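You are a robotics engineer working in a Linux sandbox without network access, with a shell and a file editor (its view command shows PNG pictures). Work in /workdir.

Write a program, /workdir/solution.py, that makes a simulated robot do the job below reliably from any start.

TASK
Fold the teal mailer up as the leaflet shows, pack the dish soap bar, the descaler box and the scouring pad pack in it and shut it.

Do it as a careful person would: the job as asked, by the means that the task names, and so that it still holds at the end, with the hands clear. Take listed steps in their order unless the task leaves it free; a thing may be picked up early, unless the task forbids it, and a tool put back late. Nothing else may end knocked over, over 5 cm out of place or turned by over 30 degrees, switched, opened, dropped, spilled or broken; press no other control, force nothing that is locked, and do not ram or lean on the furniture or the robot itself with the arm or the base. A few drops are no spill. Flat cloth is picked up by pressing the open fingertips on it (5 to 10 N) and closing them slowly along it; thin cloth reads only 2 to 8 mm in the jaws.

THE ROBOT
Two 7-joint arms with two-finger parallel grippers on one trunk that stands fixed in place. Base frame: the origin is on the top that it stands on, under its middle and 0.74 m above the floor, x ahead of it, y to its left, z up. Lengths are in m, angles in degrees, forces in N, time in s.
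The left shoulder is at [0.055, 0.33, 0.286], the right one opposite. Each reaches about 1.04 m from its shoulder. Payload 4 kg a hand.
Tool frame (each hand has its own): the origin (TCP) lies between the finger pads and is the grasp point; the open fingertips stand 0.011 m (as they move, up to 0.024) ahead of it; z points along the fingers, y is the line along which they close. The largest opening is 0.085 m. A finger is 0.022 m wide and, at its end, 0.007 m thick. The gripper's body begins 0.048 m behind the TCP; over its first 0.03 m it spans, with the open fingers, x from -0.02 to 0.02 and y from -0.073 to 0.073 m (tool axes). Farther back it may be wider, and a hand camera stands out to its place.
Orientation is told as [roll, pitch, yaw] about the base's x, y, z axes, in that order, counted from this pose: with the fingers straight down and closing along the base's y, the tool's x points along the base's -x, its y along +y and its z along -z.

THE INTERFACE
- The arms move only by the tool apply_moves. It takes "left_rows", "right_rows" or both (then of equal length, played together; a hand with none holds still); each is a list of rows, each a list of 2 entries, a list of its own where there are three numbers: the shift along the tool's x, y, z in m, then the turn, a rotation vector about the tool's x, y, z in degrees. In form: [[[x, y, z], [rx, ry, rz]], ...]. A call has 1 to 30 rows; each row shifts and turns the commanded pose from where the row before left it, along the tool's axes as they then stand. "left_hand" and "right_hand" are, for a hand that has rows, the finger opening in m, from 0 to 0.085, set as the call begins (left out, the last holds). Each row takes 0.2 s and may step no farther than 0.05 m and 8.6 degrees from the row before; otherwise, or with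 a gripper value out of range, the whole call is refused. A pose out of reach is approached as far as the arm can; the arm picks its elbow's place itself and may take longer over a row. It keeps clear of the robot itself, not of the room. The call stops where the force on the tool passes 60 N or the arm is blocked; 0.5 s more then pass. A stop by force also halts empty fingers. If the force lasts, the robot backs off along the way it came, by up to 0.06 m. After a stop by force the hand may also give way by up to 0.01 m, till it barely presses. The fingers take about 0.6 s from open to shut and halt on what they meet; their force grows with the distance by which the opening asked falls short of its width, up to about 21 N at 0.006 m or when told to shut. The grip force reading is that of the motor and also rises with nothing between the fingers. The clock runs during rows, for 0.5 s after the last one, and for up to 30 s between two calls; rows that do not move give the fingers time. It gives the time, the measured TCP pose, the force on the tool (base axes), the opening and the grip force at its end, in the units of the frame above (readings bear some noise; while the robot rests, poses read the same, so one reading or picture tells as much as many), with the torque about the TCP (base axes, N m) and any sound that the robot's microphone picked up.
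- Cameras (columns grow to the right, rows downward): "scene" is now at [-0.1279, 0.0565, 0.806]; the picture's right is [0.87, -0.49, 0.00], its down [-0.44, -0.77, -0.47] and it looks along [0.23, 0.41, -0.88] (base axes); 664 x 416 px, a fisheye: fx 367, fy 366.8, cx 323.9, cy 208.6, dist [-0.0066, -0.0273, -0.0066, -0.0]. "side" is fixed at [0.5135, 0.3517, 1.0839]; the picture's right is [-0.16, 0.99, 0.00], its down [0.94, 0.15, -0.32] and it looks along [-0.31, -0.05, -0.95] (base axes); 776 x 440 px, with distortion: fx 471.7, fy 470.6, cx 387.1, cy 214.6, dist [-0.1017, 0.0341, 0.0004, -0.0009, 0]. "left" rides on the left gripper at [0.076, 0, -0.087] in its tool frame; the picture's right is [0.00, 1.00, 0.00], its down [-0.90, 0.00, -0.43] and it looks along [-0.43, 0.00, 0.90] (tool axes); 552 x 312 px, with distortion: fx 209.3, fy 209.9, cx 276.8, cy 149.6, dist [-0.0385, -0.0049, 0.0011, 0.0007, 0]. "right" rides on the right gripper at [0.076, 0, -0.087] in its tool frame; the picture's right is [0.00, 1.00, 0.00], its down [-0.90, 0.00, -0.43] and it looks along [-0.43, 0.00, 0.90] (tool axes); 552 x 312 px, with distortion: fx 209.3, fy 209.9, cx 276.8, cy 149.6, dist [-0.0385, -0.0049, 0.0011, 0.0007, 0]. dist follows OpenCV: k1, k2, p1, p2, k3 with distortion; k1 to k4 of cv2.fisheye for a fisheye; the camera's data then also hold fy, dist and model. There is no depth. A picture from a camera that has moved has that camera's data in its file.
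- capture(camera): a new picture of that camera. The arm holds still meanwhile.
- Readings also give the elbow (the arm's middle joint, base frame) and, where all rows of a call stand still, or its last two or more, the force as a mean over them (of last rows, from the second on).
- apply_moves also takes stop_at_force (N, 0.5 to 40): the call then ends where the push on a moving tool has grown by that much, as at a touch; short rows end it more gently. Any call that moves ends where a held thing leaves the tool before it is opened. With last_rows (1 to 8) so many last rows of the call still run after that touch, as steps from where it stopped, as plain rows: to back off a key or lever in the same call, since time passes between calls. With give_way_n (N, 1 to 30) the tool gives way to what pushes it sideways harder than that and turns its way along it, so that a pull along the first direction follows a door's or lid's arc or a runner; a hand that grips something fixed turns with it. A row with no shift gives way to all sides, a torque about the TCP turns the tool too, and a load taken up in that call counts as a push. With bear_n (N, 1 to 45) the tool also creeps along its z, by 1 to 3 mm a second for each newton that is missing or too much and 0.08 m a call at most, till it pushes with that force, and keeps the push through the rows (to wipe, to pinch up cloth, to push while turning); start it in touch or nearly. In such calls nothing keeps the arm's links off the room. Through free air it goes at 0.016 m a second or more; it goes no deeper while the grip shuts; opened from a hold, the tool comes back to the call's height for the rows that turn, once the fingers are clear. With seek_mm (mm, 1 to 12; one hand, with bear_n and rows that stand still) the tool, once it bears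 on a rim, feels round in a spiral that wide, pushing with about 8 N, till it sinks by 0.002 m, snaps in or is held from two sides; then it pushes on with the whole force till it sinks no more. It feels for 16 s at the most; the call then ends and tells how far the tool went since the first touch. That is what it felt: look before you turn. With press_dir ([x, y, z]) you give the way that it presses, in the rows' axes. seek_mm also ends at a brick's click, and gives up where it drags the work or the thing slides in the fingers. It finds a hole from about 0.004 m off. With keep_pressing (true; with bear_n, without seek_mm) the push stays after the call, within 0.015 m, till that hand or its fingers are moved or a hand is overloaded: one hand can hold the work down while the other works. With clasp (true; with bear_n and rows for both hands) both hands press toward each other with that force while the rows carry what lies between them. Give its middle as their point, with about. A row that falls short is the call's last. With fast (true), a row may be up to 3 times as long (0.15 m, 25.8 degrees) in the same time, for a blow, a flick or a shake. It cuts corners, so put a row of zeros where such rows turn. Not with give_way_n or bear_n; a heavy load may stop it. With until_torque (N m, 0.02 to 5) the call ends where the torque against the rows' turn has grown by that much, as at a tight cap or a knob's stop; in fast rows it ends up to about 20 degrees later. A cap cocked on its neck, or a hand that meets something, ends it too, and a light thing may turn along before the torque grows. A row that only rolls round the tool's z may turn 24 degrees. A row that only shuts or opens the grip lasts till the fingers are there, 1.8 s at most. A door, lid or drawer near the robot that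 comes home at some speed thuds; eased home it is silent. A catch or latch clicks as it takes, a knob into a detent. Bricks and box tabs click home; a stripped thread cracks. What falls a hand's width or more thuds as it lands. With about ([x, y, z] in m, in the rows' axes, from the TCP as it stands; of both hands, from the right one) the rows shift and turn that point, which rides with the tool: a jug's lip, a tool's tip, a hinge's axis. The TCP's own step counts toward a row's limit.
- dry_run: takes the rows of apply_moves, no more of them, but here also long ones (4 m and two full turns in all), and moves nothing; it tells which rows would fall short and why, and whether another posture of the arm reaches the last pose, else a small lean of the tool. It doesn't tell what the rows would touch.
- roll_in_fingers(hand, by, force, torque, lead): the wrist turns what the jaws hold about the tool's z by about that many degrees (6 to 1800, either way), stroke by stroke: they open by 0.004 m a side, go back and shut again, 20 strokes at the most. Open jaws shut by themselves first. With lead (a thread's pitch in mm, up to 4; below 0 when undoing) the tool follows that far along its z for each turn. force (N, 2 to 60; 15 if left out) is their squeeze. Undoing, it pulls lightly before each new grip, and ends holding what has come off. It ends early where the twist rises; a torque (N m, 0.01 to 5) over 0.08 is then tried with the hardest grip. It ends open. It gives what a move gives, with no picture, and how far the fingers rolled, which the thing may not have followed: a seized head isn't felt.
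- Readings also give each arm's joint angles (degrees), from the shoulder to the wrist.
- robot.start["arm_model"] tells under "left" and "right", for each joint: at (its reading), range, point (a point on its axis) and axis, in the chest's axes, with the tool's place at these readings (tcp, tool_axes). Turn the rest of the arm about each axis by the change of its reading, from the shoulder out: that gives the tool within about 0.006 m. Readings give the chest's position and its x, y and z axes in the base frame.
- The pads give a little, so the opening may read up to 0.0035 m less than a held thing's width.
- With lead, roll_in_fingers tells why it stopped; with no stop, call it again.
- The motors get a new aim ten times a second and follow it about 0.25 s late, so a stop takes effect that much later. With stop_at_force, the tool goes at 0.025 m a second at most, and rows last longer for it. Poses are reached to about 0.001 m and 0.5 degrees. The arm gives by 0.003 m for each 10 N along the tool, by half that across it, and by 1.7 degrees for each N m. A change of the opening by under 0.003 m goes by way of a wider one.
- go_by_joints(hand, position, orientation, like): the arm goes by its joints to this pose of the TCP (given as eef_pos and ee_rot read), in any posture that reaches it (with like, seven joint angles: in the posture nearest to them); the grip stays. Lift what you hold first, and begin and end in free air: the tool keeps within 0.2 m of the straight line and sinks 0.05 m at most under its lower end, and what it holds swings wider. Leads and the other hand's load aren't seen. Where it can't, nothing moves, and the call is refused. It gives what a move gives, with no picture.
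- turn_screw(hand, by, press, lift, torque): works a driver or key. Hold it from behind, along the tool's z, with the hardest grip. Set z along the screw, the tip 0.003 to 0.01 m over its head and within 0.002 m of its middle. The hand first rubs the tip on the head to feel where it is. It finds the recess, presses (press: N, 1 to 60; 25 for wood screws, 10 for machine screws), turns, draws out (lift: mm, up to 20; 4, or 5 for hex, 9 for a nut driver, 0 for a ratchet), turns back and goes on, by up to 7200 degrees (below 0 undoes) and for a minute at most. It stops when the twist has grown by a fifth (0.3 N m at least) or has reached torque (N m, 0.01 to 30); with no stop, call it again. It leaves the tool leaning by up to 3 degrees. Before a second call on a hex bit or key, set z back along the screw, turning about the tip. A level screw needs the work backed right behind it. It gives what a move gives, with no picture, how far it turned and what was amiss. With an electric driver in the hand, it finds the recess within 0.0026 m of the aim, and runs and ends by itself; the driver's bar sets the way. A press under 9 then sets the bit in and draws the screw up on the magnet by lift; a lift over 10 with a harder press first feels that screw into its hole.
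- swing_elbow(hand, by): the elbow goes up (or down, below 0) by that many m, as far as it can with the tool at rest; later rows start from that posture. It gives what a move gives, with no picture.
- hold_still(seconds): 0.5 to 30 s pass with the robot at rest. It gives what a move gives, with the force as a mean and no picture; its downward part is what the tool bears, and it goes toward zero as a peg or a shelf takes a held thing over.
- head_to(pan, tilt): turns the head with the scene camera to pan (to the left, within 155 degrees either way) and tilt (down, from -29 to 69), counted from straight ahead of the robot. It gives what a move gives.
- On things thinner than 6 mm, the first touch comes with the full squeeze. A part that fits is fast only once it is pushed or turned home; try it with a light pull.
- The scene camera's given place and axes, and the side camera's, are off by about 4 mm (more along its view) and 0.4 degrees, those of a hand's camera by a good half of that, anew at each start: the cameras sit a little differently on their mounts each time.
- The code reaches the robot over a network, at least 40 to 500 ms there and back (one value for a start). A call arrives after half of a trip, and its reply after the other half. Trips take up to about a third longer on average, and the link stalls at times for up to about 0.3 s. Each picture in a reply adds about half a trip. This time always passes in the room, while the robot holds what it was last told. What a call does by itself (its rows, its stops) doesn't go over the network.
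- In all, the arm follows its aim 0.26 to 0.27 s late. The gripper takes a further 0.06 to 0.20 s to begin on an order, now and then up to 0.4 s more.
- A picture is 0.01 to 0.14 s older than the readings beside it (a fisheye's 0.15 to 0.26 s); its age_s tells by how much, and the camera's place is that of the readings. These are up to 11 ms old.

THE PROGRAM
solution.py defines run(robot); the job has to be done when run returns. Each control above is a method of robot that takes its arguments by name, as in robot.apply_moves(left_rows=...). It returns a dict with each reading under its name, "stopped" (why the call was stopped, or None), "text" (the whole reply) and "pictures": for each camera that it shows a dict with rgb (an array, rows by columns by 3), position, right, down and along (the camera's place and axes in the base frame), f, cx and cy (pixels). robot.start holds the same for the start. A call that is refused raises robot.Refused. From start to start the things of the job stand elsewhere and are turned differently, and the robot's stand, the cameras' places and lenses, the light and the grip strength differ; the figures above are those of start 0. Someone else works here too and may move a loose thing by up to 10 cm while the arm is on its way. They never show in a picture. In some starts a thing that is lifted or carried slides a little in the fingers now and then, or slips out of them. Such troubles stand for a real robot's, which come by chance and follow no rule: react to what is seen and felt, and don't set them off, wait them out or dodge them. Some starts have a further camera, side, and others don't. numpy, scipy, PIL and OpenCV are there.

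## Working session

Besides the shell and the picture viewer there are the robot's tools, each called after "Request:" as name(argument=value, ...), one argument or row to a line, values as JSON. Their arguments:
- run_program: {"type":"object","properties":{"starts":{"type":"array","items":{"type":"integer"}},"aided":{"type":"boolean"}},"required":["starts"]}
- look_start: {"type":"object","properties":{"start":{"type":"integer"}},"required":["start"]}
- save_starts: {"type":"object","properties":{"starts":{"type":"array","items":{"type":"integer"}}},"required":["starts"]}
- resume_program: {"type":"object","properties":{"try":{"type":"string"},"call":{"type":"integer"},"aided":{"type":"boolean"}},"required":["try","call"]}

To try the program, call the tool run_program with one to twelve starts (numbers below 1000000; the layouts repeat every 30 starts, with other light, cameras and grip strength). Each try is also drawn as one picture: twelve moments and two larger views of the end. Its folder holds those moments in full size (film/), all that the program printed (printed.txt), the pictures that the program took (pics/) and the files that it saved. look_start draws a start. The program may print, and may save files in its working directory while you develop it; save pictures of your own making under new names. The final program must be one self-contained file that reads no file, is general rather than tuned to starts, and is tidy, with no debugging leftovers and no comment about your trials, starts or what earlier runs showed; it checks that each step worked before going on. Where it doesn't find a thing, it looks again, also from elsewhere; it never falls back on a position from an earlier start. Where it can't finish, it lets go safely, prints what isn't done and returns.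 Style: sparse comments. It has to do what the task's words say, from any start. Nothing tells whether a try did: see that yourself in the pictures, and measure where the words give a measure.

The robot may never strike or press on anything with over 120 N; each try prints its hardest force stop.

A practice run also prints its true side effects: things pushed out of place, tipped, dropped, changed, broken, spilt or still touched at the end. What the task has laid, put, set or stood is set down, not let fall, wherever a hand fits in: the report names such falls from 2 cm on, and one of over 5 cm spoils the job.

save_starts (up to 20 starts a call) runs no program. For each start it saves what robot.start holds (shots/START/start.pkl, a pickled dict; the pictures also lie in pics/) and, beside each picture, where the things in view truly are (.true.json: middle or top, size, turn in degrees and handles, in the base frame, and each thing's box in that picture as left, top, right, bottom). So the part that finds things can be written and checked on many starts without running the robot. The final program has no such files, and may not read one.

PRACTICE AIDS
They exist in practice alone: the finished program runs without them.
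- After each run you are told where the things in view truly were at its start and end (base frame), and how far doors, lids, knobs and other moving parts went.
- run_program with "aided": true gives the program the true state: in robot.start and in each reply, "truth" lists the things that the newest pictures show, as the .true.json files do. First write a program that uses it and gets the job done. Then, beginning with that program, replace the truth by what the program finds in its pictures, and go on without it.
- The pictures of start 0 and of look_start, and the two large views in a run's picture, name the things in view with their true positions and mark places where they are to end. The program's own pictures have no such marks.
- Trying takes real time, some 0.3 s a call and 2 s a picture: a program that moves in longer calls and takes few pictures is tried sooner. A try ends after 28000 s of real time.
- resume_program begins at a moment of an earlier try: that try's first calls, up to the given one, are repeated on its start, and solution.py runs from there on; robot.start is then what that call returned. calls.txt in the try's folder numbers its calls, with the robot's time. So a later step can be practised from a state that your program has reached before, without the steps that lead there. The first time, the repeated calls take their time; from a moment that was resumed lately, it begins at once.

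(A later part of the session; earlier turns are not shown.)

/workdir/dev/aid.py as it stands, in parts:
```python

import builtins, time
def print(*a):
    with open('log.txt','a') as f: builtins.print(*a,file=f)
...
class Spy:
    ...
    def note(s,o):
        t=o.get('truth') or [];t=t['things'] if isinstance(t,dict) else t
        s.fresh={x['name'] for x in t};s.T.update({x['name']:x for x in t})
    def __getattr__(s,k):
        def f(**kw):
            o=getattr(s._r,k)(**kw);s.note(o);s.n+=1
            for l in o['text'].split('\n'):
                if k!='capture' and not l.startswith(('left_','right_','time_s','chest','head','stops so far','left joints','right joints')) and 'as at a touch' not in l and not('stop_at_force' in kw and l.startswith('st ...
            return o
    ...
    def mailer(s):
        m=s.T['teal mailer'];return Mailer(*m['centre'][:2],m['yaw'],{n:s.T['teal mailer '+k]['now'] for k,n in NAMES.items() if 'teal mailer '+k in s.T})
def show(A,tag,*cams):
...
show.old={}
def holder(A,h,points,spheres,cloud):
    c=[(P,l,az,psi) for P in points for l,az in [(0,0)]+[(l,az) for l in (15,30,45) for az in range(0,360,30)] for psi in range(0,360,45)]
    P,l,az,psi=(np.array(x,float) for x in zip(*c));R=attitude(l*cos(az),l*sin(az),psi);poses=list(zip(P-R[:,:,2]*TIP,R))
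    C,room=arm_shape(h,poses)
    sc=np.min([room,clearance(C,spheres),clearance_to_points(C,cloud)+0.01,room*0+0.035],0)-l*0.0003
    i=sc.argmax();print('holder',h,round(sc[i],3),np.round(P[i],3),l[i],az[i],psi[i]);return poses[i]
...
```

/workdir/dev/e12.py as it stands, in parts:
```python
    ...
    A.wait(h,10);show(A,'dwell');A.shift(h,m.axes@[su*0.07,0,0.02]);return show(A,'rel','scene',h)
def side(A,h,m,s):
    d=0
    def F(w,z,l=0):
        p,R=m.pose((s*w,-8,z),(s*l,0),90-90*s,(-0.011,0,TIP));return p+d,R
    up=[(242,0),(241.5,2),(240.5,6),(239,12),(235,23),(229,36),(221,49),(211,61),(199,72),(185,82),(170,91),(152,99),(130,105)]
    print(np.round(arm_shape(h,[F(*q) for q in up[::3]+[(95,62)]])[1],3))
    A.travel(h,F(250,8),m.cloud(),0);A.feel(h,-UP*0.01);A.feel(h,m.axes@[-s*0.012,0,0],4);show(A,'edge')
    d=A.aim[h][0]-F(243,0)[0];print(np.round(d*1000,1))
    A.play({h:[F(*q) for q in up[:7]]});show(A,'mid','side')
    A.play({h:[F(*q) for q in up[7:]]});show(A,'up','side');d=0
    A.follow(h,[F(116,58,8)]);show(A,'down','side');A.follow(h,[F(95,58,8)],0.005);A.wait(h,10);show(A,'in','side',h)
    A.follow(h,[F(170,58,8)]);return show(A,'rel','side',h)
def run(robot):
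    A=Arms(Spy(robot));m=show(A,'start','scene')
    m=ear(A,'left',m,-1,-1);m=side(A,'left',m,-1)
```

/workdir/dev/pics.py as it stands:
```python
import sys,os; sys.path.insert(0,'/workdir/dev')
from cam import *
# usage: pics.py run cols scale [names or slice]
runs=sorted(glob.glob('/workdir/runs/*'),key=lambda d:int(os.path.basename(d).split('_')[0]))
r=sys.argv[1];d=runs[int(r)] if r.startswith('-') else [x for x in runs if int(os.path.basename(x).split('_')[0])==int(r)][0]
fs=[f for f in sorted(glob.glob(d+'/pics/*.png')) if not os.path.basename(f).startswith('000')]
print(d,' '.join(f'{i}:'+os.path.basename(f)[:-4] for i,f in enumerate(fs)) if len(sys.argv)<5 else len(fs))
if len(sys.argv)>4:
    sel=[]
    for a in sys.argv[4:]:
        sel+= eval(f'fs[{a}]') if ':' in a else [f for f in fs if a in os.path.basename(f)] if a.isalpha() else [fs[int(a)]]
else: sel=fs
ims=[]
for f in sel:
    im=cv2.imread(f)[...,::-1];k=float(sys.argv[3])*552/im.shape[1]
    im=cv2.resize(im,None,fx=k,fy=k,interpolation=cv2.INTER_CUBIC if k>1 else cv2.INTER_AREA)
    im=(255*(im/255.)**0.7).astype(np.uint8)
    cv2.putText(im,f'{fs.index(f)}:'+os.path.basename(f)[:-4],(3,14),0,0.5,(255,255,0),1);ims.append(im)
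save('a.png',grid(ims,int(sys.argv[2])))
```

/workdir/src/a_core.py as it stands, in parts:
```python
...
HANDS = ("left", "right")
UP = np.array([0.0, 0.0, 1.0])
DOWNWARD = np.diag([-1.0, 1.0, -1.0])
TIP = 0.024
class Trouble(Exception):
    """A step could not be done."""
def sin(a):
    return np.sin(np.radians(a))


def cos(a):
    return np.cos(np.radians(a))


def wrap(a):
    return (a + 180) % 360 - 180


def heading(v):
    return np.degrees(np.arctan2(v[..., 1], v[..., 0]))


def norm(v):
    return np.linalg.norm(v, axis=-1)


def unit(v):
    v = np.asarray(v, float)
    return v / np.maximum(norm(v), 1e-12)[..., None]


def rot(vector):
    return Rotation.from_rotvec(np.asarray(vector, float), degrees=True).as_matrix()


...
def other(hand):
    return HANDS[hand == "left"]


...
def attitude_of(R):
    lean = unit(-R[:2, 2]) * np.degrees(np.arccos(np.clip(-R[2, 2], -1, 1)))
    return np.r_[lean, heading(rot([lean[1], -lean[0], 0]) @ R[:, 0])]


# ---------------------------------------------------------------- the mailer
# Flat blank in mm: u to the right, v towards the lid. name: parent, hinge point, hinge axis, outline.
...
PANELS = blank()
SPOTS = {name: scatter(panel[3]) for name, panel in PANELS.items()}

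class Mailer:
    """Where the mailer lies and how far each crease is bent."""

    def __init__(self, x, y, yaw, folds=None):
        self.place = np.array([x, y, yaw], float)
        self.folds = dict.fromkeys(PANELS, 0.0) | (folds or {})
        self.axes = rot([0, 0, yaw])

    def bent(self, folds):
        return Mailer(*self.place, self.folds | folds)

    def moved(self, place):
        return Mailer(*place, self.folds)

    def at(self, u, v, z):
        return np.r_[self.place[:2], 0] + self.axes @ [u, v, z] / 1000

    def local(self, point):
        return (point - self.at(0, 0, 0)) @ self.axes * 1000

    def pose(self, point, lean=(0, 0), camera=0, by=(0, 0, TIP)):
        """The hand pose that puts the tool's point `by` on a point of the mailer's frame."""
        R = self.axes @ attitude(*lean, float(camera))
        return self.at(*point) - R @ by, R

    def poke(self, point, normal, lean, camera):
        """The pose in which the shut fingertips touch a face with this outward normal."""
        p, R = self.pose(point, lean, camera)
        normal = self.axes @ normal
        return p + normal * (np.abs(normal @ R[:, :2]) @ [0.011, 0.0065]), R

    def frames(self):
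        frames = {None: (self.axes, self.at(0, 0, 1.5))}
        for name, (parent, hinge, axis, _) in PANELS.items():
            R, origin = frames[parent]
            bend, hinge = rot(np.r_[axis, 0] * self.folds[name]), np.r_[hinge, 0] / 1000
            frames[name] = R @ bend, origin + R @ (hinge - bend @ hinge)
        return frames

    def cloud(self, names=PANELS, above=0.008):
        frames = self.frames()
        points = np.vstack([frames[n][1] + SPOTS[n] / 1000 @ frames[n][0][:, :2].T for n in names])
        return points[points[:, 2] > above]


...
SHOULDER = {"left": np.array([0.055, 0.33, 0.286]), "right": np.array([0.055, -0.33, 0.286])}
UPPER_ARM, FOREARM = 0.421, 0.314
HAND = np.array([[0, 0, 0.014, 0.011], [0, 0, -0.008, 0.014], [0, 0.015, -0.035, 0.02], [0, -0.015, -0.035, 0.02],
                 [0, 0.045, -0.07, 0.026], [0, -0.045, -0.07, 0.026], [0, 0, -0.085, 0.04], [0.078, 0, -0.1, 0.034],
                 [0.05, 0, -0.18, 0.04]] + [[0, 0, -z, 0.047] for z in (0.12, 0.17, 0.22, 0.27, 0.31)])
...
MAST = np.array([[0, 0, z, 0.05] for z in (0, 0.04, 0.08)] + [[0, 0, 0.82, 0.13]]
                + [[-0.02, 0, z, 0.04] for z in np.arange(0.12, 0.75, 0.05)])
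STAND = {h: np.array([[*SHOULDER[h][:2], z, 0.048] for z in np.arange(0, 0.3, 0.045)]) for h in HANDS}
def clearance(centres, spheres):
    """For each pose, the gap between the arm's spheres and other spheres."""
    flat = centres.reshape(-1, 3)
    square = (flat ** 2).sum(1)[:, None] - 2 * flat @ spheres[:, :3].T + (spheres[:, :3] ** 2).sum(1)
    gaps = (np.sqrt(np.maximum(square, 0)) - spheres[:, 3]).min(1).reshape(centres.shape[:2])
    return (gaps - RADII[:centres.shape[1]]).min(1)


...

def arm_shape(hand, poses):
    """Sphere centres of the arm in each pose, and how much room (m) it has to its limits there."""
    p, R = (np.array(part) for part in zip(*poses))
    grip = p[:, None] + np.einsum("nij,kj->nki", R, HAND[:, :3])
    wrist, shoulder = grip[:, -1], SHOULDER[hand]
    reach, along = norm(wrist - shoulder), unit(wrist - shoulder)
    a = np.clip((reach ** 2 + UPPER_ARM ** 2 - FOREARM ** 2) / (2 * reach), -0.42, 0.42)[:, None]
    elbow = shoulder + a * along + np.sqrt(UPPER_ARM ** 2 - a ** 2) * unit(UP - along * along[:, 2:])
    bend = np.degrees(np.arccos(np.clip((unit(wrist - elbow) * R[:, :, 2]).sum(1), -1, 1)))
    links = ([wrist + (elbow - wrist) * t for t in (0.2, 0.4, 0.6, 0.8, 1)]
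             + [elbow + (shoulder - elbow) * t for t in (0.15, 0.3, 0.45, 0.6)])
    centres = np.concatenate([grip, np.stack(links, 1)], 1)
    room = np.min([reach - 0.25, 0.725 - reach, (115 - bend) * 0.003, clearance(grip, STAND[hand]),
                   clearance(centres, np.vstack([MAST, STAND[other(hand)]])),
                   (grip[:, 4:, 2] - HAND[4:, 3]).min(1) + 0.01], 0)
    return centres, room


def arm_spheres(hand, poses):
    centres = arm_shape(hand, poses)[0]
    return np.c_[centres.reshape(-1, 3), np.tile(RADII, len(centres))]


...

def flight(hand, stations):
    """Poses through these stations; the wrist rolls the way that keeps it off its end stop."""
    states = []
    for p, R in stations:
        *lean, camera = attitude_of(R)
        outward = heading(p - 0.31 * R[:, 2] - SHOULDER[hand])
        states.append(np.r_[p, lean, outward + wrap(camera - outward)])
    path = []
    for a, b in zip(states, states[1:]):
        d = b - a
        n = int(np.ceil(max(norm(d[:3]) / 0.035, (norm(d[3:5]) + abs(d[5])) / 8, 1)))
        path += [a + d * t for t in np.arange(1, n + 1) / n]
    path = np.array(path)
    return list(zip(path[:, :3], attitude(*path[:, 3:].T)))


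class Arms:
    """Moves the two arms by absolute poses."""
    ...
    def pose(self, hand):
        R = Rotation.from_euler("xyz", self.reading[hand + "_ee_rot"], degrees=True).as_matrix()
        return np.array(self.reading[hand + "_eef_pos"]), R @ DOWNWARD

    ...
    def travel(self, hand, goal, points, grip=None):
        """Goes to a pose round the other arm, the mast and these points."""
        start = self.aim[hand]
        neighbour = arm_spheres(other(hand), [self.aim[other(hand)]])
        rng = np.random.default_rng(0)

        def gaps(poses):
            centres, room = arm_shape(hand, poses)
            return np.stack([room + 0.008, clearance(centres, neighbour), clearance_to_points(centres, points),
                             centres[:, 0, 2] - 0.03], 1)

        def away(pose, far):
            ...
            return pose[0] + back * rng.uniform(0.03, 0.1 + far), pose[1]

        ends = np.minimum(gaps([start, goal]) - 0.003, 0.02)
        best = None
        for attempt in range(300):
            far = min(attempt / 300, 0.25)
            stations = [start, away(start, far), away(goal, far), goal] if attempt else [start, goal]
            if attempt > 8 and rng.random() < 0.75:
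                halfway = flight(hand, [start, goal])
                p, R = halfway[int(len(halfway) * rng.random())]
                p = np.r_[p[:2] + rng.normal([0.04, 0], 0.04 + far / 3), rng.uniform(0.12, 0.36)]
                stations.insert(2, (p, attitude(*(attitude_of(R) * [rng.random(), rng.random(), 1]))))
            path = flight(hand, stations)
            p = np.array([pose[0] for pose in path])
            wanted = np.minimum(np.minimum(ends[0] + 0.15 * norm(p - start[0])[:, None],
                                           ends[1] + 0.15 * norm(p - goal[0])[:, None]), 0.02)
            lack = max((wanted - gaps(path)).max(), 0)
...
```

View /workdir/runs/025_start20/film.png

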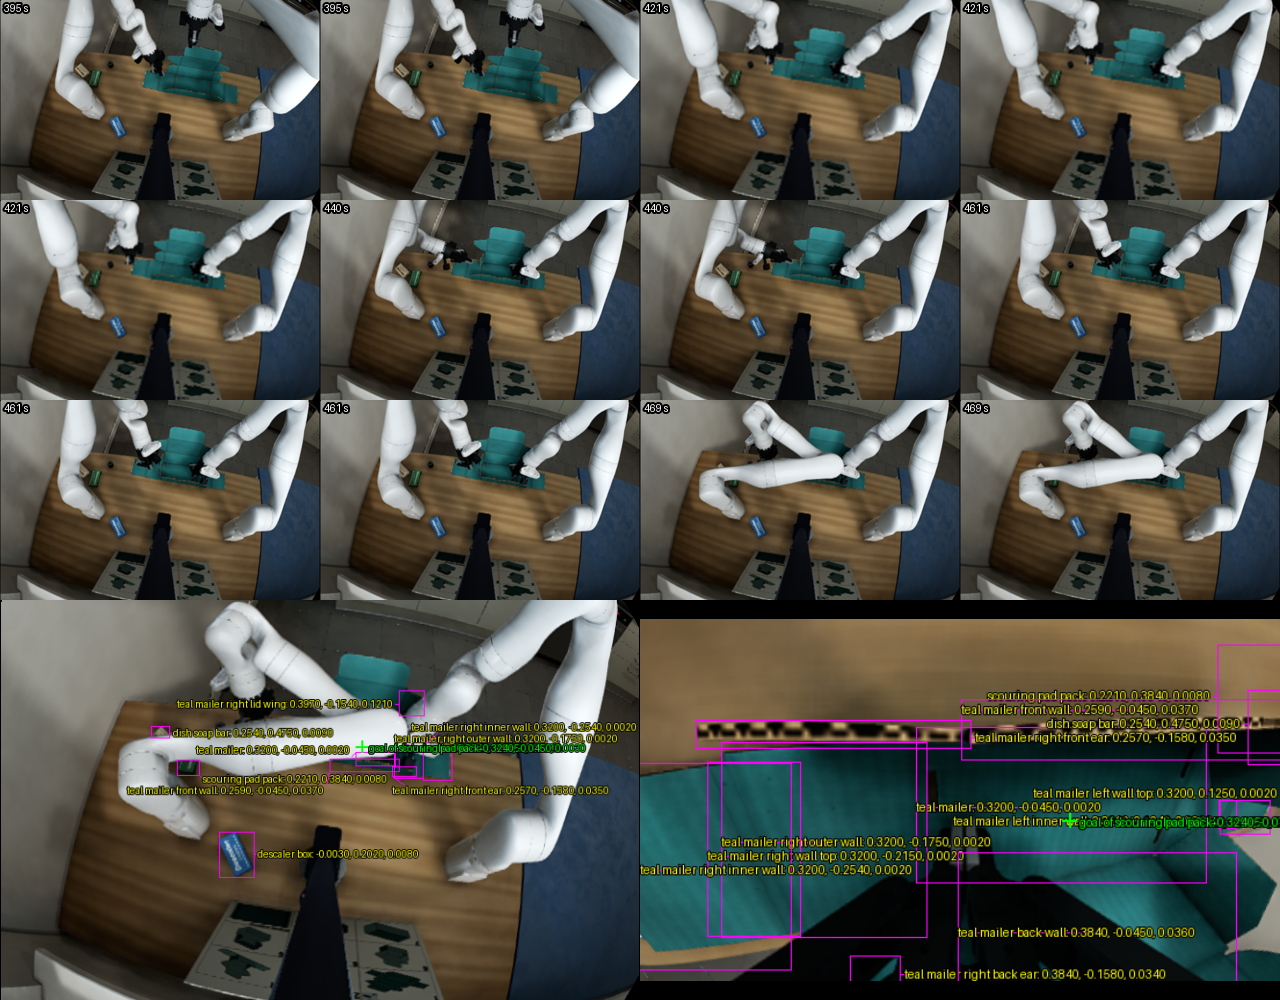

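```bash
cd /workdir && python3 - <<'E'
s=open('src/a_core.py').read()
a=s.index('def arm_shape');b=s.index('def arm_spheres')
s=s[:a]+'''def posture(hand, poses):
    """Wrist, elbow and joint angles in each pose, with the elbow up."""
    p, R = (np.array(part) for part in zip(*poses))
    wrist, shoulder = p - 0.31 * R[:, :, 2], SHOULDER[hand]
    reach, along = norm(wrist - shoulder), unit(wrist - shoulder)
    a = np.clip((reach ** 2 + UPPER_ARM ** 2 - FOREARM ** 2) / (2 * reach), -0.42, 0.42)[:, None]
    upper = a * along + np.sqrt(UPPER_ARM ** 2 - a ** 2) * unit(UP - along * along[:, 2:])
    fore, across = unit(wrist - shoulder - upper), unit(np.cross(UP, along))
    M = np.stack([np.cross(across, fore), across, fore], 1) @ R
    angles = [-np.arctan2(along[:, 1], along[:, 0]), np.arctan2((upper * np.cross(across, UP)).sum(1), upper[:, 2]),
              0 * reach, np.arccos(np.clip((unit(upper) * fore).sum(1), -1, 1)), np.arctan2(M[:, 1, 2], M[:, 0, 2]),
              np.arccos(np.clip(M[:, 2, 2], -1, 1)), np.arctan2(-M[:, 2, 1], M[:, 2, 0])]
    return wrist, shoulder + upper, np.degrees(np.stack(angles, 1))


def arm_shape(hand, poses):
    """Sphere centres of the arm in each pose, and how much room (m) it has to its limits there."""
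    p, R = (np.array(part) for part in zip(*poses))
    grip = p[:, None] + np.einsum("nij,kj->nki", R, HAND[:, :3])
    wrist, elbow, joints = posture(hand, poses)
    reach = norm(wrist - SHOULDER[hand])
    links = ([wrist + (elbow - wrist) * t for t in (0.2, 0.4, 0.6, 0.8, 1)]
             + [elbow + (SHOULDER[hand] - elbow) * t for t in (0.15, 0.3, 0.45, 0.6)])
    centres = np.concatenate([grip, np.stack(links, 1)], 1)
    spare = np.minimum(([160, 115, 165] - np.abs(joints[:, 4:])).min(1), joints[:, 5] - 10)
    room = np.min([reach - 0.25, 0.725 - reach, spare * 0.003, clearance(grip, STAND[hand]),
                   clearance(centres, np.vstack([MAST, STAND[other(hand)]])),
                   (grip[:, 4:, 2] - HAND[4:, 3]).min(1) + 0.01], 0)
    return centres, room


'''+s[b:]
a=s.index('def flight');b=s.index('    path = []\n    for a, b in zip(states')
s=s[:a]+'''def flight(hand, stations, roll):
    """Poses through these stations; the wrist, now at `roll`, turns the way that keeps it off its stop."""
    joints = posture(hand, stations)[2]
    joints[0, 6] = roll
    states = []
    for (p, R), expected in zip(stations, -joints[:, 0] - joints[:, 6]):
        *lean, camera = attitude_of(R)
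        states.append(np.r_[p, lean, expected + wrap(camera - expected)])
'''+s[b:]
s=s.replace("        start = self.aim[hand]\n        neighbour","        start, roll = self.aim[hand], self.reading[hand + \"_joint angles\"][6]\n        neighbour").replace("flight(hand, [start, goal])","flight(hand, [start, goal], roll)").replace("flight(hand, stations)\n","flight(hand, stations, roll)\n")
open('src/a_core.py','w').write(s)
s=open('dev/aid.py').read()
s=s.replace("s.note(o);s.n+=1\n","s.note(o);s.n+=1\n            if k!='capture':pickle.dump({a:b for a,b in o.items() if a not in('pictures','truth')},open('readings.pkl','ab'))\n").replace("import builtins, time","import builtins, time, pickle")
s+='''def joints(A,h): print(h,np.round(A.reading[h+'_joint angles']),np.round(posture(h,[A.pose(h)])[2][0]))
'''
open('dev/aid.py','w').write(s)
s=open('dev/e12.py').read()
s=s[s.index('def side'):s.index('def run')]+'''def run(robot):
    A=Arms(Spy(robot));m=show(A,'start','scene');joints(A,'left');joints(A,'right')
    m=side(A,'left',m,-1)
'''
open('dev/e13.py','w').write(s)
E
dev/mk e13; tail -5 runs/025_start20/calls.txt | cut -c1-40
```

```text
154 461.2 s apply_moves
155 461.2 s capture
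156 461.4 s capture
157 468.6 s apply_moves
158 469.4 s apply_moves
```

Request:
resume_program(
  try="025_start20",
  call=156,
  aided=true,
)

```text
start 20: the program crashed; ended at 470 s after 3 calls; force stops 0; side effects: sink parcel is still touched; picture: runs/026_start20/film.png
truly, at the start (base frame, m): teal mailer middle [0.253, -0.019, 0.002], turned 93.0 degrees; dish soap bar middle [0.254, 0.475, 0.009], turned 57.0 degrees; teal mailer inside top [0.249, -0.02, 0.003], turned 93.0 degrees; descaler box middle [-0.003, 0.202, 0.008], turned 38.0 degrees; scouring pad pack middle [0.221, 0.384, 0.008], turned -179.0 degrees; teal mailer front wall middle [0.342, -0.015, 0.002], turned to -0.0 degrees (shut 90.0, open 0.0); teal mailer right front ear middle [0.335, 0.098, 0.002], turned to -0.0 degrees (shut 90.0, open 0.0); teal mailer left front ear middle [0.346, -0.128, 0.002], turned to -0.0 degrees (shut 90.0, open 0.0); teal mailer right outer wall middle [0.247, 0.11, 0.002], turned to -0.0 degrees (shut 90.0, open 0.0); teal mailer right wall top middle [0.245, 0.15, 0.002], turned to 0.0 degrees (shut 90.0, open 0.0); teal mailer left outer wall middle [0.26, -0.149, 0.002], turned to -0.0 degrees (shut 90.0, open 0.0); teal mailer back wall middle [0.164, -0.024, 0.002], turned to -0.0 degrees (shut 90.0, open 0.0); teal mailer right inner wall middle [0.243, 0.189, 0.002], turned to 0.0 degrees (shut 90.0, open 0.0); teal mailer right back ear middle [0.16, 0.089, 0.002], turned to 0.0 degrees (shut 90.0, open 0.0); teal mailer left wall top middle [0.262, -0.189, 0.002], turned to 0.0 degrees (shut 90.0, open 0.0); teal mailer left back ear middle [0.171, -0.137, 0.002], turned to 0.0 degrees (shut 90.0, open 0.0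)
truly, at the end (base frame, m): teal mailer middle [0.32, -0.045, 0.002], turned -90.0 degrees; dish soap bar middle [0.254, 0.475, 0.009], turned 57.0 degrees; teal mailer inside top [0.324, -0.045, 0.003], turned -90.0 degrees; descaler box middle [-0.003, 0.202, 0.008], turned 38.0 degrees; scouring pad pack middle [0.221, 0.384, 0.008], turned -179.0 degrees; teal mailer right outer wall middle [0.32, -0.175, 0.002], turned to 0.1 degrees (shut 90.0, open 0.0); teal mailer right front ear middle [0.257, -0.158, 0.035], turned to -5.5 degrees (shut 90.0, open 0.0); teal mailer right back ear middle [0.384, -0.158, 0.034], turned to -1.1 degrees (shut 90.0, open 0.0); teal mailer left inner wall middle [0.321, 0.164, 0.002], turned to -0.0 degrees (shut 90.0, open 0.0); teal mailer right wall top middle [0.32, -0.215, 0.002], turned to 0.4 degrees (shut 90.0, open 0.0); teal mailer front wall middle [0.259, -0.045, 0.037], turned to 76.0 degrees (shut 90.0, open 0.0); teal mailer back wall middle [0.384, -0.045, 0.036], turned to 71.0 degrees (shut 90.0, open 0.0); teal mailer left wall top middle [0.32, 0.125, 0.002], turned to 0.5 degrees (shut 90.0, open 0.0); teal mailer right lid wing middle [0.397, -0.154, 0.121], turned to 0.9 degrees (shut 90.0, open 0.0); teal mailer right inner wall middle [0.32, -0.254, 0.002], turned to -0.1 degrees (shut 90.0, open 0.0); teal mailer left outer wall middle [0.32, 0.085, 0.002], turned to -0.0 degrees (shut 90.0, open 0.0)
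truly, parts that move: teal mailer front wall turns from 90 (shut) to 0 (open) degrees: -0 at the start, -0 to 93.5 on the way, 76 at the end; teal mailer right front ear turns from 90 (shut) to 0 (open) degrees: -0 at the start, -5.5 to -0 on the way, -5.5 at the end; teal mailer left front ear turns from 90 (shut) to 0 (open) degrees: -0 at the start, -5.5 to 131.6 on the way, 73 at the end; teal mailer right outer wall turns from 90 (shut) to 0 (open) degrees: -0 at the start, -0 to 0.1 on the way, 0.1 at the end; teal mailer right wall top turns from 90 (shut) to 0 (open) degrees: 0 at the start, 0 to 0.5 on the way, 0.4 at the end; teal mailer left outer wall turns from 90 (shut) to 0 (open) degrees: -0 at the start, -0 to -0 on the way, -0 at the end; teal mailer back wall turns from 90 (shut) to 0 (open) degrees: -0 at the start, -0 to 71 on the way, 71 at the end; teal mailer right inner wall turns from 90 (shut) to 0 (open) degrees: 0 at the start, -0.1 to 0 on the way, -0.1 at the end
Traceback (most recent call last):
  File "solution.py", line 408, in run
    m=side(A,'left',m,-1)
  File "solution.py", line 400, in side
    A.travel(h,F(250,8),m.cloud(),0);A.feel(h,-UP*0.01);A.feel(h,m.axes@[-s*0.012,0,0],4);show(A,'edge')
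    ~~~~~~~~^^^^^^^^^^^^^^^^^^^^^^^^
  File "solution.py", line 342, in travel
    if not self.play({hand: path[:-1] + landing}, {hand: grip}):
           ~~~~~~~~~^^^^^^^^^^^^^^^^^^^^^^^^^^^^^^^^^^^^^^^^^^^
  File "solution.py", line 281, in play
    raise Trouble(f"the {hand} arm fell short of its aim")
<run_path>.Trouble: the left arm fell short of its aim
```

```bash
cd /workdir && dev/log; python3 dev/pics.py -1 2 1.2 -4:
```

```text
/workdir/runs/026_start20 159 469.5 s apply_moves
start #1 t461 L-0.3,0.7,-0.3 R3.6,-3.3,35.4 M320,-45,-90 fr=76 ba=71 fe+=-6 fe-=73 be-=69
left [ 50.  31.  29. 127. 132. -41. -33.] [ 29.  29.   0. 125. -29.  32. 127.]
right [  7.  37. -26. 136.  39.   3. 114.] [-26.  34.   0. 136.  78.  14. 129.]
[0.003 0.012 0.04  0.067 0.089 0.071]
   >> left hand out of reach, approached as far as the arm can: row 30 (row 30: joint 6, 7 at its end (1 is at the shoulder); short by 0.003 m and 8.0 degre
   >> left hand out of reach, approached as far as the arm can: row 1 (row 1: joint 6, 7 at its end (1 is at the shoulder); short by 0.002 m and 7.0 degrees
/workdir/runs/026_start20 2
```

```bash
cd /workdir && cp src/a_core.py dev/old_core.py && cp dev/aid.py dev/old_aid.py && python3 - <<'E'
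s=open('src/a_core.py').read()
head=s[:s.index('def rot(')]
blank=s[s.index('# ---------------------------------------------------------------- the mailer'):s.index('class Mailer')]
open('src/a_core.py','w').write(head+'''def vec(*parts):
    return np.stack(np.broadcast_arrays(*parts), -1).astype(float)


def rot(vector):
    vector = np.asarray(vector, float)
    return Rotation.from_rotvec(vector.reshape(-1, 3), degrees=True).as_matrix().reshape(*vector.shape, 3)


def frame(origin, axes=np.eye(3)):
    origin = np.asarray(origin, float)
    T = np.zeros(np.broadcast_shapes(origin.shape[:-1], axes.shape[:-2]) + (4, 4))
    T[..., :3, :3], T[..., :3, 3], T[..., 3, 3] = axes, origin, 1
    return T


def lying(place):
    place = np.asarray(place, float)
    return frame(place * [1, 1, 0], rot(place * [0, 0, 1]))


def apply(T, points):
    return np.asarray(points) @ np.swapaxes(T[..., :3, :3], -1, -2) + T[..., None, :3, 3]


def turn_between(a, b):
    return Rotation.from_matrix(a[:3, :3].T @ b[:3, :3]).as_rotvec(degrees=True)


def between(a, b, step, angle=6):
    shift, turn = (b - a)[:3, 3], turn_between(a, b)
    n = int(np.ceil(max(norm(shift) / step, norm(turn) / angle, 1)))
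    t = np.arange(1, n + 1)[:, None] / n
    return frame(a[:3, 3] + shift * t, a[:3, :3] @ rot(turn * t))


def hand_at(point, lean=(0, 0), camera=0, by=(0, 0, TIP)):
    """The pose with the tool's point `by` on a point (mm), the wrist leaning so and the camera on that side."""
    lean = np.asarray(lean, float)
    R = rot(vec(-lean[..., 1], lean[..., 0], 0)) @ rot(vec(0, 0, np.add(camera, 180))) @ DOWNWARD
    return frame(np.asarray(point) / 1000 - R @ by, R)


def poke(point, normal, lean, camera):
    """The pose in which the shut fingertips touch a face with this outward normal."""
    pose = hand_at(point, lean, camera)
    return frame(normal * (np.abs(normal @ pose[:3, :2]) @ [0.011, 0.0065])) @ pose


def other(hand):
    return HANDS[hand == "left"]


'''+blank+'''class Mailer:
    """Where the mailer lies and how far each crease is bent."""

    def __init__(self, place, folds=None):
        self.place = np.array(place, float)
        self.folds = dict.fromkeys(PANELS, 0.0) | (folds or {})
        self.frame = lying(self.place)
        self.axes = self.frame[:3, :3]

    def bent(self, folds):
        return Mailer(self.place, self.folds | folds)

    def moved(self, place):
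        return Mailer(place, self.folds)

    def at(self, u, v, z):
        return self.frame[:3, 3] + self.axes @ [u, v, z] / 1000

    def local(self, point):
        return (point - self.frame[:3, 3]) @ self.axes * 1000

    def frames(self):
        frames = {None: self.frame @ frame([0, 0, 0.0015])}
        for name, (parent, hinge, axis, _) in PANELS.items():
            bend, hinge = rot(np.r_[axis, 0] * self.folds[name]), np.r_[hinge, 0] / 1000
            frames[name] = frames[parent] @ frame(hinge - bend @ hinge, bend)
        return frames

    def cloud(self, names=PANELS, above=0.008):
        frames = self.frames()
        points = np.vstack([apply(frames[n], vec(*SPOTS[n].T, 0) / 1000) for n in names])
        return points[points[:, 2] > above]


# ---------------------------------------------------------------- the arms, as chains of spheres

SHOULDER = {"left": np.array([0.06, 0.33, 0.286]), "right": np.array([0.06, -0.33, 0.286])}
UPPER_ARM, FOREARM, WRIST = 0.421, 0.314, 0.31
HAND = np.array([[0, 0, 0.014, 0.011], [0, 0, -0.008, 0.014], [0, 0.015, -0.035, 0.02], [0, -0.015, -0.035, 0.02],
                 [0, 0.045, -0.07, 0.026], [0, -0.045, -0.07, 0.026], [0, 0, -0.085, 0.04], [0.078, 0, -0.1, 0.034],
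                 [0.05, 0, -0.18, 0.04]] + [[0, 0, -z, 0.047] for z in (0.12, 0.17, 0.22, 0.27, WRIST)])
RADII = np.r_[HAND[:, 3], [0.05] * 9]
MAST = np.array([[0, 0, z, 0.05] for z in (0, 0.04, 0.08)] + [[0, 0, 0.82, 0.13]]
                + [[-0.02, 0, z, 0.04] for z in np.arange(0.12, 0.75, 0.05)])
STAND = {h: np.array([[*SHOULDER[h][:2], z, 0.048] for z in np.arange(0, 0.3, 0.045)]) for h in HANDS}


def clearance(centres, spheres):
    """For each pose, the gap between the arm's spheres and other spheres."""
    square = (centres ** 2).sum(-1)[..., None] - 2 * centres @ np.swapaxes(spheres[..., :3], -1, -2)
    square += (spheres[..., None, :, :3] ** 2).sum(-1)
    gaps = (np.sqrt(np.maximum(square, 0)) - spheres[..., None, :, 3]).min(-1)
    return (gaps - RADII[:centres.shape[-2]]).min(-1)


def clearance_to_points(centres, points, first=0):
    if not len(points):
        return np.ones(centres.shape[:-2])
    gaps = cKDTree(points).query(centres[..., first:, :], distance_upper_bound=0.15)[0]
    return (np.minimum(gaps, 0.15) - RADII[first:centres.shape[-2]]).min(-1)


def posture(hand, path):
    """Joint angles along a path, with the elbow up and the wrist as far from its stops as can be."""
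    R = path[..., :3, :3]
    to_wrist = path[..., :3, 3] - WRIST * R[..., 2] - SHOULDER[hand]
    reach = np.clip(norm(to_wrist), 0.11, 0.734)
    pan = heading(to_wrist)
    bend = np.degrees(np.arccos((reach ** 2 - UPPER_ARM ** 2 - FOREARM ** 2) / (2 * UPPER_ARM * FOREARM)))
    dip = np.degrees(np.arccos(unit(to_wrist)[..., 2]) - np.arcsin(FOREARM * sin(bend) / reach))
    fore, across = vec(cos(pan) * sin(dip + bend), sin(pan) * sin(dip + bend), cos(dip + bend)), vec(-sin(pan), cos(pan), 0)
    M = np.stack([np.cross(across, fore), across, fore], -2) @ R
    raw = heading(M[..., :, 2])
    twist = np.unwrap(raw, period=180)
    roll = np.unwrap(raw - twist - heading(M[..., 2, :]), period=360)
    nod = np.degrees(np.arccos(np.clip(M[..., 2, 2], -1, 1))) * cos(twist - raw)

    def centred(a):
        return a - 360 * np.round((a.max(-1) + a.min(-1)) / 720)[..., None]

    one, two = (vec(-pan, dip, 0, bend, centred(twist + flip), nod * cos(flip), centred(roll + flip)) for flip in (0, 180))
    strain = [np.abs(q[..., 4::2] * [1.15, 1]).max((-1, -2), keepdims=True) for q in (one, two)]
    return np.where(strain[0] <= strain[1], one, two)


def arm_centres(hand, pose, elbow):
    grip = apply(pose, HAND[:, :3])
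    wrist = grip[..., -1, :]
    links = ([wrist + (elbow - wrist) * t for t in (0.2, 0.4, 0.6, 0.8, 1)]
             + [elbow + (SHOULDER[hand] - elbow) * t for t in (0.15, 0.3, 0.45, 0.6)])
    return np.concatenate([grip, np.stack(links, -2)], -2)


def arm_at(hand, joints):
    """Sphere centres of the arm at these joint angles."""
    q = np.moveaxis(np.asarray(joints, float), -1, 0)
    upper = rot(vec(0, 0, -q[0])) @ rot(vec(0, q[1], 0))
    fore = upper @ rot(vec(0, 0, q[2])) @ rot(vec(0, q[3], 0))
    tool = fore @ rot(vec(0, 0, q[4])) @ rot(vec(0, q[5], 0)) @ rot(vec(0, 0, q[6] + 180))
    elbow = SHOULDER[hand] + UPPER_ARM * upper[..., 2]
    return arm_centres(hand, frame(elbow + FOREARM * fore[..., 2] + WRIST * tool[..., 2], tool), elbow)


def own_room(hand, centres):
    grip = centres[..., :len(HAND), :]
    return np.min([clearance(grip, STAND[hand]), clearance(centres, np.vstack([MAST, STAND[other(hand)]])),
                   (grip[..., 4:, 2] - HAND[4:, 3]).min(-1) + 0.01], 0)


def arm_shape(hand, path):
    """Sphere centres of the arm along a path, and how much room (m) it has to its limits in each pose."""
    q = posture(hand, path)
    elbow = SHOULDER[hand] + UPPER_ARM * vec(cos(q[..., 0]) * sin(q[..., 1]), -sin(q[..., 0]) * sin(q[..., 1]), cos(q[..., 1]))
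    centres = arm_centres(hand, path, elbow)
    reach = norm(centres[..., len(HAND) - 1, :] - SHOULDER[hand])
    spare = ([160, 115, 165] - np.abs(q[..., 4:])).min(-1)
    return centres, np.min([reach - 0.25, 0.725 - reach, spare * 0.002, own_room(hand, centres)], 0)


def as_spheres(centres):
    return vec(*np.moveaxis(centres, -1, 0), RADII[:centres.shape[-2]])


class Arms:
    """Moves the two arms by absolute poses."""

    def __init__(self, robot):
        self.robot, self.reading = robot, robot.start
        self.aim = {h: self.pose(h) for h in HANDS}

    def pose(self, hand):
        R = Rotation.from_euler("xyz", self.reading[hand + "_ee_rot"], degrees=True).as_matrix()
        return frame(self.reading[hand + "_eef_pos"], R @ DOWNWARD)

    def joints(self, hand):
        return np.array(self.reading[hand + "_joint angles"])

    def force(self, hand):
        return np.array(self.reading.get(hand + "_mean force", self.reading[hand + "_wrist_force"]))

    def opening(self, hand):
        return self.reading[hand + "_gripper_width"]

    def play(self, paths, grips=None, **options):
        """Plays one pose a row for each hand given. Tells whether it ran to the end."""
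        count = max(map(len, paths.values()))
        rows = {}
        for hand, path in paths.items():
            path = [self.aim[hand]] + list(path) + [path[-1]] * (count - len(path))
            rows[hand] = [[((b - a)[:3, 3] @ a[:3, :3]).tolist(), turn_between(a, b).tolist()]
                          for a, b in zip(path, path[1:])]
            self.aim[hand] = path[-1]
        grips = {hand + "_hand": float(g) for hand, g in (grips or {}).items() if g is not None}
        for i in range(0, count, 30):
            self.reading = self.robot.apply_moves(
                **{hand + "_rows": r[i:i + 30] for hand, r in rows.items()}, **grips, **options)
            grips = {}
            if self.reading["stopped"]:
                break
        stopped = self.reading["stopped"]
        for hand in paths:
            if stopped or "bear_n" in options:
                self.aim[hand] = self.pose(hand)
            elif norm((self.pose(hand) - self.aim[hand])[:3, 3]) > 0.015:
                self.aim[hand] = self.pose(hand)
                raise Trouble(f"the {hand} arm fell short of its aim")
        if stopped and ("limit" in stopped or "blocked" in stopped):
            raise Trouble(stopped)
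        return not stopped

    def follow(self, hand, stations, step=0.012, angle=6, grip=None, **options):
        stations = [self.aim[hand]] + list(stations)
        path = [pose for a, b in zip(stations, stations[1:]) for pose in between(a, b, step, angle)]
        return self.play({hand: path}, {hand: grip}, **options)

    def shift(self, hand, by, step=0.012, **options):
        return self.follow(hand, [frame(by) @ self.aim[hand]], step, **options)

    def wait(self, hand, rows=4, grip=None, **options):
        return self.play({hand: [self.aim[hand]] * rows}, {hand: grip}, **options)

    def feel(self, hand, by, force=3, step=0.001):
        """Tells whether the hand touched something on this way."""
        return not self.shift(hand, by, step, stop_at_force=force)

    def swing(self, hand, pose, like):
        angles = Rotation.from_matrix(pose[:3, :3] @ DOWNWARD).as_euler("xyz", degrees=True)
        try:
            self.reading = self.robot.go_by_joints(hand=hand, position=pose[:3, 3].tolist(),
                                                   orientation=angles.tolist(), like=like.tolist())
        except self.robot.Refused as refusal:
            raise Trouble(f"the {hand} arm can't go there: {refusal}") from None
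        self.aim[hand] = self.pose(hand) if self.reading["stopped"] else pose
        if self.reading["stopped"]:
            raise Trouble(self.reading["stopped"])

    def gaps(self, hand, centres, points):
        neighbour = as_spheres(arm_at(other(hand), self.joints(other(hand))))
        return np.stack([clearance(centres, neighbour), clearance_to_points(centres, points),
                         centres[..., 0, 2] - 0.03, own_room(hand, centres) + 0.015], -1)

    def way_out(self, hand, pose, points):
        """A pose in free air that a straight move joins to this one."""
        ways = unit([UP, -pose[:3, 2]] + [[cos(a), sin(a), z] for a in range(0, 360, 30) for z in (0.25, 1, 2.5)])
        lengths = np.arange(0, 0.2, 0.015)
        poses = frame(ways[:, None] * lengths[:, None]) @ pose
        centres, room = arm_shape(hand, poses)
        gaps = np.minimum(np.concatenate([self.gaps(hand, centres, points), room[..., None] + 0.04], -1), 0.05)
        squeeze = np.maximum.accumulate(np.maximum(np.minimum(gaps[:, :1], 0.02) - gaps, 0).max(-1), 1)
        return poses.reshape(-1, 4, 4)[np.argmax(gaps.min(-1) - 5 * squeeze - 0.05 * lengths)]

    def leave(self, hand, points):
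        self.follow(hand, [self.way_out(hand, self.aim[hand], points)], 0.03)

    def travel(self, hand, path, points, grip=None):
        """Goes round the other arm, the mast and these points to where a path begins, in a posture that suits it."""
        self.leave(hand, points)
        entry = self.way_out(hand, path[0], points)
        start, end = self.joints(hand), posture(hand, np.array([entry, *path]))[0]
        wanted = min(self.gaps(hand, arm_at(hand, [start, end]), points).min() - 0.005, 0.03)
        rng = np.random.default_rng(0)
        best = np.inf, []
        for attempt in range(400):
            vias = []
            for t in ([], [rng.uniform(0.3, 0.7)], [0.2, 0.8])[(attempt > 0) + (attempt > 60 and attempt % 2)]:
                like = start + (end - start) * t
                x, y, _ = arm_at(hand, like)[0] + rng.normal([0.03, 0, 0], 0.03 + attempt / 3000)
                pose = hand_at(1000 * vec(x, y, rng.uniform(0.12, 0.36)), camera=-like[::2].sum())
                vias.append((pose, posture(hand, pose[None])[0]))
            stops = [start] + [q for _, q in vias] + [end]
            legs = [arm_at(hand, np.linspace(a, b, 25)) for a, b in zip(stops, stops[1:])]
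            lack = max([wanted - self.gaps(hand, leg, points).min() for leg in legs]
                       + [norm(leg[:, 0] - np.linspace(leg[0, 0], leg[-1, 0], 25)).max() - 0.17 for leg in legs]
                       + [leg[[0, -1], 0, 2].min() - leg[:, 0, 2].min() - 0.04 for leg in legs]
                       + [-arm_shape(hand, pose[None])[1][0] for pose, _ in vias])
            best = min(best, (lack, vias), key=lambda way: way[0])
            if lack <= 0:
                break
        if best[0] > 0.02:
            raise Trouble(f"no free way for the {hand} arm")
        for pose, like in best[1] + [(entry, end)]:
            self.swing(hand, pose, like)
        way_in = (entry - path[0])[:3, 3]
        self.follow(hand, [entry] * 2 + [frame(way_in * t) @ path[0] for t in (0.2, 0.06, 0)], 0.025, grip=grip)
''')
s=open('dev/aid.py').read()
s=s[:s.index('def holder')].replace("Mailer(*m['centre'][:2],m['yaw'],","Mailer([*m['centre'][:2],m['yaw']],")+'''def holder(A,h,m,points,centres):
    c=[(P,l,az,psi) for P in points for l,az in [(0,0)]+[(l,az) for l in (15,30,45) for az in range(0,360,30)] for psi in range(0,360,45)]
    P,l,az,psi=(np.array(x,float) for x in zip(*c));poses=m.frame@hand_at(P,vec(l*cos(az),l*sin(az)),psi)
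    C,room=arm_shape(h,poses[:,None]);C,room=C[:,0],room[:,0]
    sc=np.min([room,clearance(C,as_spheres(centres).reshape(-1,4)),clearance_to_points(C,m.cloud())+0.01,room*0+0.035],0)-l*0.0003
    i=sc.argmax();print('holder',h,round(sc[i],3),P[i],l[i],az[i],psi[i]);return poses[i]
def hold(A,h,pose,m,n=30):
    A.travel(h,[frame(UP*0.008)@pose],m.cloud(),0);A.wait(h,10,bear_n=n,keep_pressing=True,press_dir=list(-pose[2,:3]))
def slide(A,h,m,place,u=35,cam=180):
    G=hand_at((u,-52.5,26),(0,0),cam);path=lying(np.linspace(m.place,place,int(max(abs(place[2]-m.place[2])/5,12))))@G
    A.travel(h,[m.frame@hand_at((u,-55,85),(0,0),cam),*path],m.cloud(),0.04);A.follow(h,path[:1]);A.wait(h,4,0)
    A.play({h:path});A.wait(h,3,0.03);A.shift(h,UP*0.07,0.03)
    return m.moved(place)
def joints(A,h): print(h,np.round(A.joints(h)),np.round(posture(h,A.pose(h)[None])[0]))
def room(h,path): print('room',h,np.round(arm_shape(h,np.array(path))[1],3))
def guard(f):
    def run(robot):
        try:f(Arms(Spy(robot)))
        except Exception:
            import traceback;print(traceback.format_exc()[-700:])
    return run
'''
open('dev/aid.py','w').write(s)
E
cat > dev/e13.py <<'E'
def side(A,h,m,s):
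    d=np.eye(4)
    F=lambda w,z,l=0:d@m.frame@hand_at((s*w,-8,z),(s*l,0),90-90*s,(-0.011,0,TIP))
    up=[(242,0),(241.5,2),(240.5,6),(239,12),(235,23),(229,36),(221,49),(211,61),(199,72),(185,82),(170,91),(152,99),(130,105)]
    room(h,[F(*q) for q in up[::3]+[(95,62)]])
    A.travel(h,[F(250,8)]+[F(*q) for q in up],m.cloud(),0);joints(A,h);A.feel(h,-UP*0.01);A.feel(h,m.axes@[-s*0.012,0,0],4);show(A,'edge')
    d=frame((A.aim[h]-F(243,0))[:3,3]);print(np.round(d[:3,3]*1000,1))
    A.play({h:[F(*q) for q in up[:7]]});show(A,'mid','scene')
    A.play({h:[F(*q) for q in up[7:]]});show(A,'up','scene');d=np.eye(4)
    A.follow(h,[F(116,58,8)]);show(A,'down','scene');A.follow(h,[F(95,58,8)],0.005);A.wait(h,10);show(A,'in','scene',h)
    A.follow(h,[F(170,58,8)]);return show(A,'rel','scene',h)
@guard
def run(A):
    m=show(A,'start','scene');m=side(A,'left',m,-1)
E
dev/mk e13; python3 - <<'E'
exec(open('/workdir/src/a_core.py').read())
rng=np.random.default_rng(0)
T=hand_at(rng.uniform([250,-200,0],[500,200,200],(50,3)),rng.uniform(-40,40,(50,2)),rng.uniform(0,360,50))
q=posture('left',T[:,None])[:,0];C,room=arm_shape('left',T[:,None])
print(np.abs(arm_at('left',q)-C[:,0]).max((1,2))[room[:,0]>0].max(), arm_at('left',[-20.77, 23.07, 25.65, 77.78, -9.88, 81.35, -133.87])[[0,7]])
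E
```

```text
4.996003610813204e-16 [[0.42945069 0.61217805 0.3020749 ]
 [0.35145806 0.61221842 0.41607993]]
```

Request:
resume_program(
  try="025_start20",
  call=156,
  aided=true,
)

```text
start 20: the program ran to its end; ended at 463 s after 2 calls; force stops 0; side effects: sink parcel is still touched; picture: runs/027_start20/film.png
truly, at the start (base frame, m): teal mailer middle [0.253, -0.019, 0.002], turned 93.0 degrees; dish soap bar middle [0.254, 0.475, 0.009], turned 57.0 degrees; teal mailer inside top [0.249, -0.02, 0.003], turned 93.0 degrees; descaler box middle [-0.003, 0.202, 0.008], turned 38.0 degrees; scouring pad pack middle [0.221, 0.384, 0.008], turned -179.0 degrees; teal mailer front wall middle [0.342, -0.015, 0.002], turned to -0.0 degrees (shut 90.0, open 0.0); teal mailer right front ear middle [0.335, 0.098, 0.002], turned to -0.0 degrees (shut 90.0, open 0.0); teal mailer left front ear middle [0.346, -0.128, 0.002], turned to -0.0 degrees (shut 90.0, open 0.0); teal mailer right outer wall middle [0.247, 0.11, 0.002], turned to -0.0 degrees (shut 90.0, open 0.0); teal mailer right wall top middle [0.245, 0.15, 0.002], turned to 0.0 degrees (shut 90.0, open 0.0); teal mailer left outer wall middle [0.26, -0.149, 0.002], turned to -0.0 degrees (shut 90.0, open 0.0); teal mailer back wall middle [0.164, -0.024, 0.002], turned to -0.0 degrees (shut 90.0, open 0.0); teal mailer right inner wall middle [0.243, 0.189, 0.002], turned to 0.0 degrees (shut 90.0, open 0.0); teal mailer right back ear middle [0.16, 0.089, 0.002], turned to 0.0 degrees (shut 90.0, open 0.0); teal mailer left wall top middle [0.262, -0.189, 0.002], turned to 0.0 degrees (shut 90.0, open 0.0); teal mailer left back ear middle [0.171, -0.137,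 0.002], turned to 0.0 degrees (shut 90.0, open 0.0)
truly, at the end (base frame, m): teal mailer middle [0.32, -0.045, 0.002], turned -90.0 degrees; dish soap bar middle [0.254, 0.475, 0.009], turned 57.0 degrees; teal mailer inside top [0.324, -0.045, 0.003], turned -90.0 degrees; descaler box middle [-0.003, 0.202, 0.008], turned 38.0 degrees; scouring pad pack middle [0.221, 0.384, 0.008], turned -179.0 degrees; teal mailer right outer wall middle [0.32, -0.175, 0.002], turned to 0.1 degrees (shut 90.0, open 0.0); teal mailer right front ear middle [0.257, -0.158, 0.035], turned to -5.5 degrees (shut 90.0, open 0.0); teal mailer right back ear middle [0.384, -0.158, 0.034], turned to -1.1 degrees (shut 90.0, open 0.0); teal mailer right wall top middle [0.32, -0.215, 0.002], turned to 0.4 degrees (shut 90.0, open 0.0); teal mailer front wall middle [0.259, -0.045, 0.037], turned to 76.0 degrees (shut 90.0, open 0.0); teal mailer left front ear middle [0.281, 0.052, 0.041], turned to 73.0 degrees (shut 90.0, open 0.0); teal mailer back wall middle [0.384, -0.045, 0.036], turned to 71.0 degrees (shut 90.0, open 0.0); teal mailer left lid wing middle [0.398, 0.064, 0.121], turned to 0.1 degrees (shut 90.0, open 0.0); teal mailer left back ear middle [0.363, 0.053, 0.042], turned to 69.4 degrees (shut 90.0, open 0.0); teal mailer left wall top middle [0.32, 0.125, 0.002], turned to 0.5 degrees (shut 90.0, open 0.0); teal mailer left outer wall middle [0.32, 0.085, 0.002], turned to -0.0 degrees (shut 90.0, open 0.0)
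truly, parts that move: teal mailer front wall turns from 90 (shut) to 0 (open) degrees: -0 at the start, -0 to 76 on the way, 76 at the end; teal mailer right front ear turns from 90 (shut) to 0 (open) degrees: -0 at the start, -5.5 to -0 on the way, -5.5 at the end; teal mailer left front ear turns from 90 (shut) to 0 (open) degrees: -0 at the start, -0 to 73 on the way, 73 at the end; teal mailer right outer wall turns from 90 (shut) to 0 (open) degrees: -0 at the start, -0 to 0.1 on the way, 0.1 at the end; teal mailer right wall top turns from 90 (shut) to 0 (open) degrees: 0 at the start, 0 to 0.4 on the way, 0.4 at the end; teal mailer left outer wall turns from 90 (shut) to 0 (open) degrees: -0 at the start, -0 to -0 on the way, -0 at the end; teal mailer back wall turns from 90 (shut) to 0 (open) degrees: -0 at the start, -0 to 71 on the way, 71 at the end; teal mailer right inner wall turns from 90 (shut) to 0 (open) degrees: 0 at the start, 0 to 0 on the way, 0 at the end
```

```bash
cd /workdir && dev/log; python3 dev/pics.py -1 2 1.2 -4:
```

```text
/workdir/runs/027_start20 158 462.8 s apply_moves
start #1 t461 L0.8,-0.1,0.3 R3.9,-3.3,36.5 M320,-45,-90 fr=76 ba=71 fe+=-6 fe-=73 be-=69
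room left [0.034 0.038 0.056 0.079 0.064 0.056]
Traceback (most recent call last):
  File "solution.py", line 437, in run
    try:f(Arms(Spy(robot)))
        ~^^^^^^^^^^^^^^^^^^
  File "solution.py", line 454, in run
    m=show(A,'start','scene');m=side(A,'left',m,-1)
                                ~~~~^^^^^^^^^^^^^^^
  File "solution.py", line 446, in side
    A.travel(h,[F(250,8)]+[F(*q) for q in up],m.cloud(),0);joints(A,h);A.feel(h,-UP*0.01);A.feel(h,m.axes@[-s*0.012,0,0],4);show(A,'edge')
    ~~~~~~~~^^^^^^^^^^^^^^^^^^^^^^^^^^^^^^^^^^^^^^^^^^^^^^
  File "solution.py", line 379, in travel
    raise Trouble(f"no free way for the {hand} arm")
<run_path>.Trouble: no free way for the left arm

/workdir/runs/027_start20 2
```

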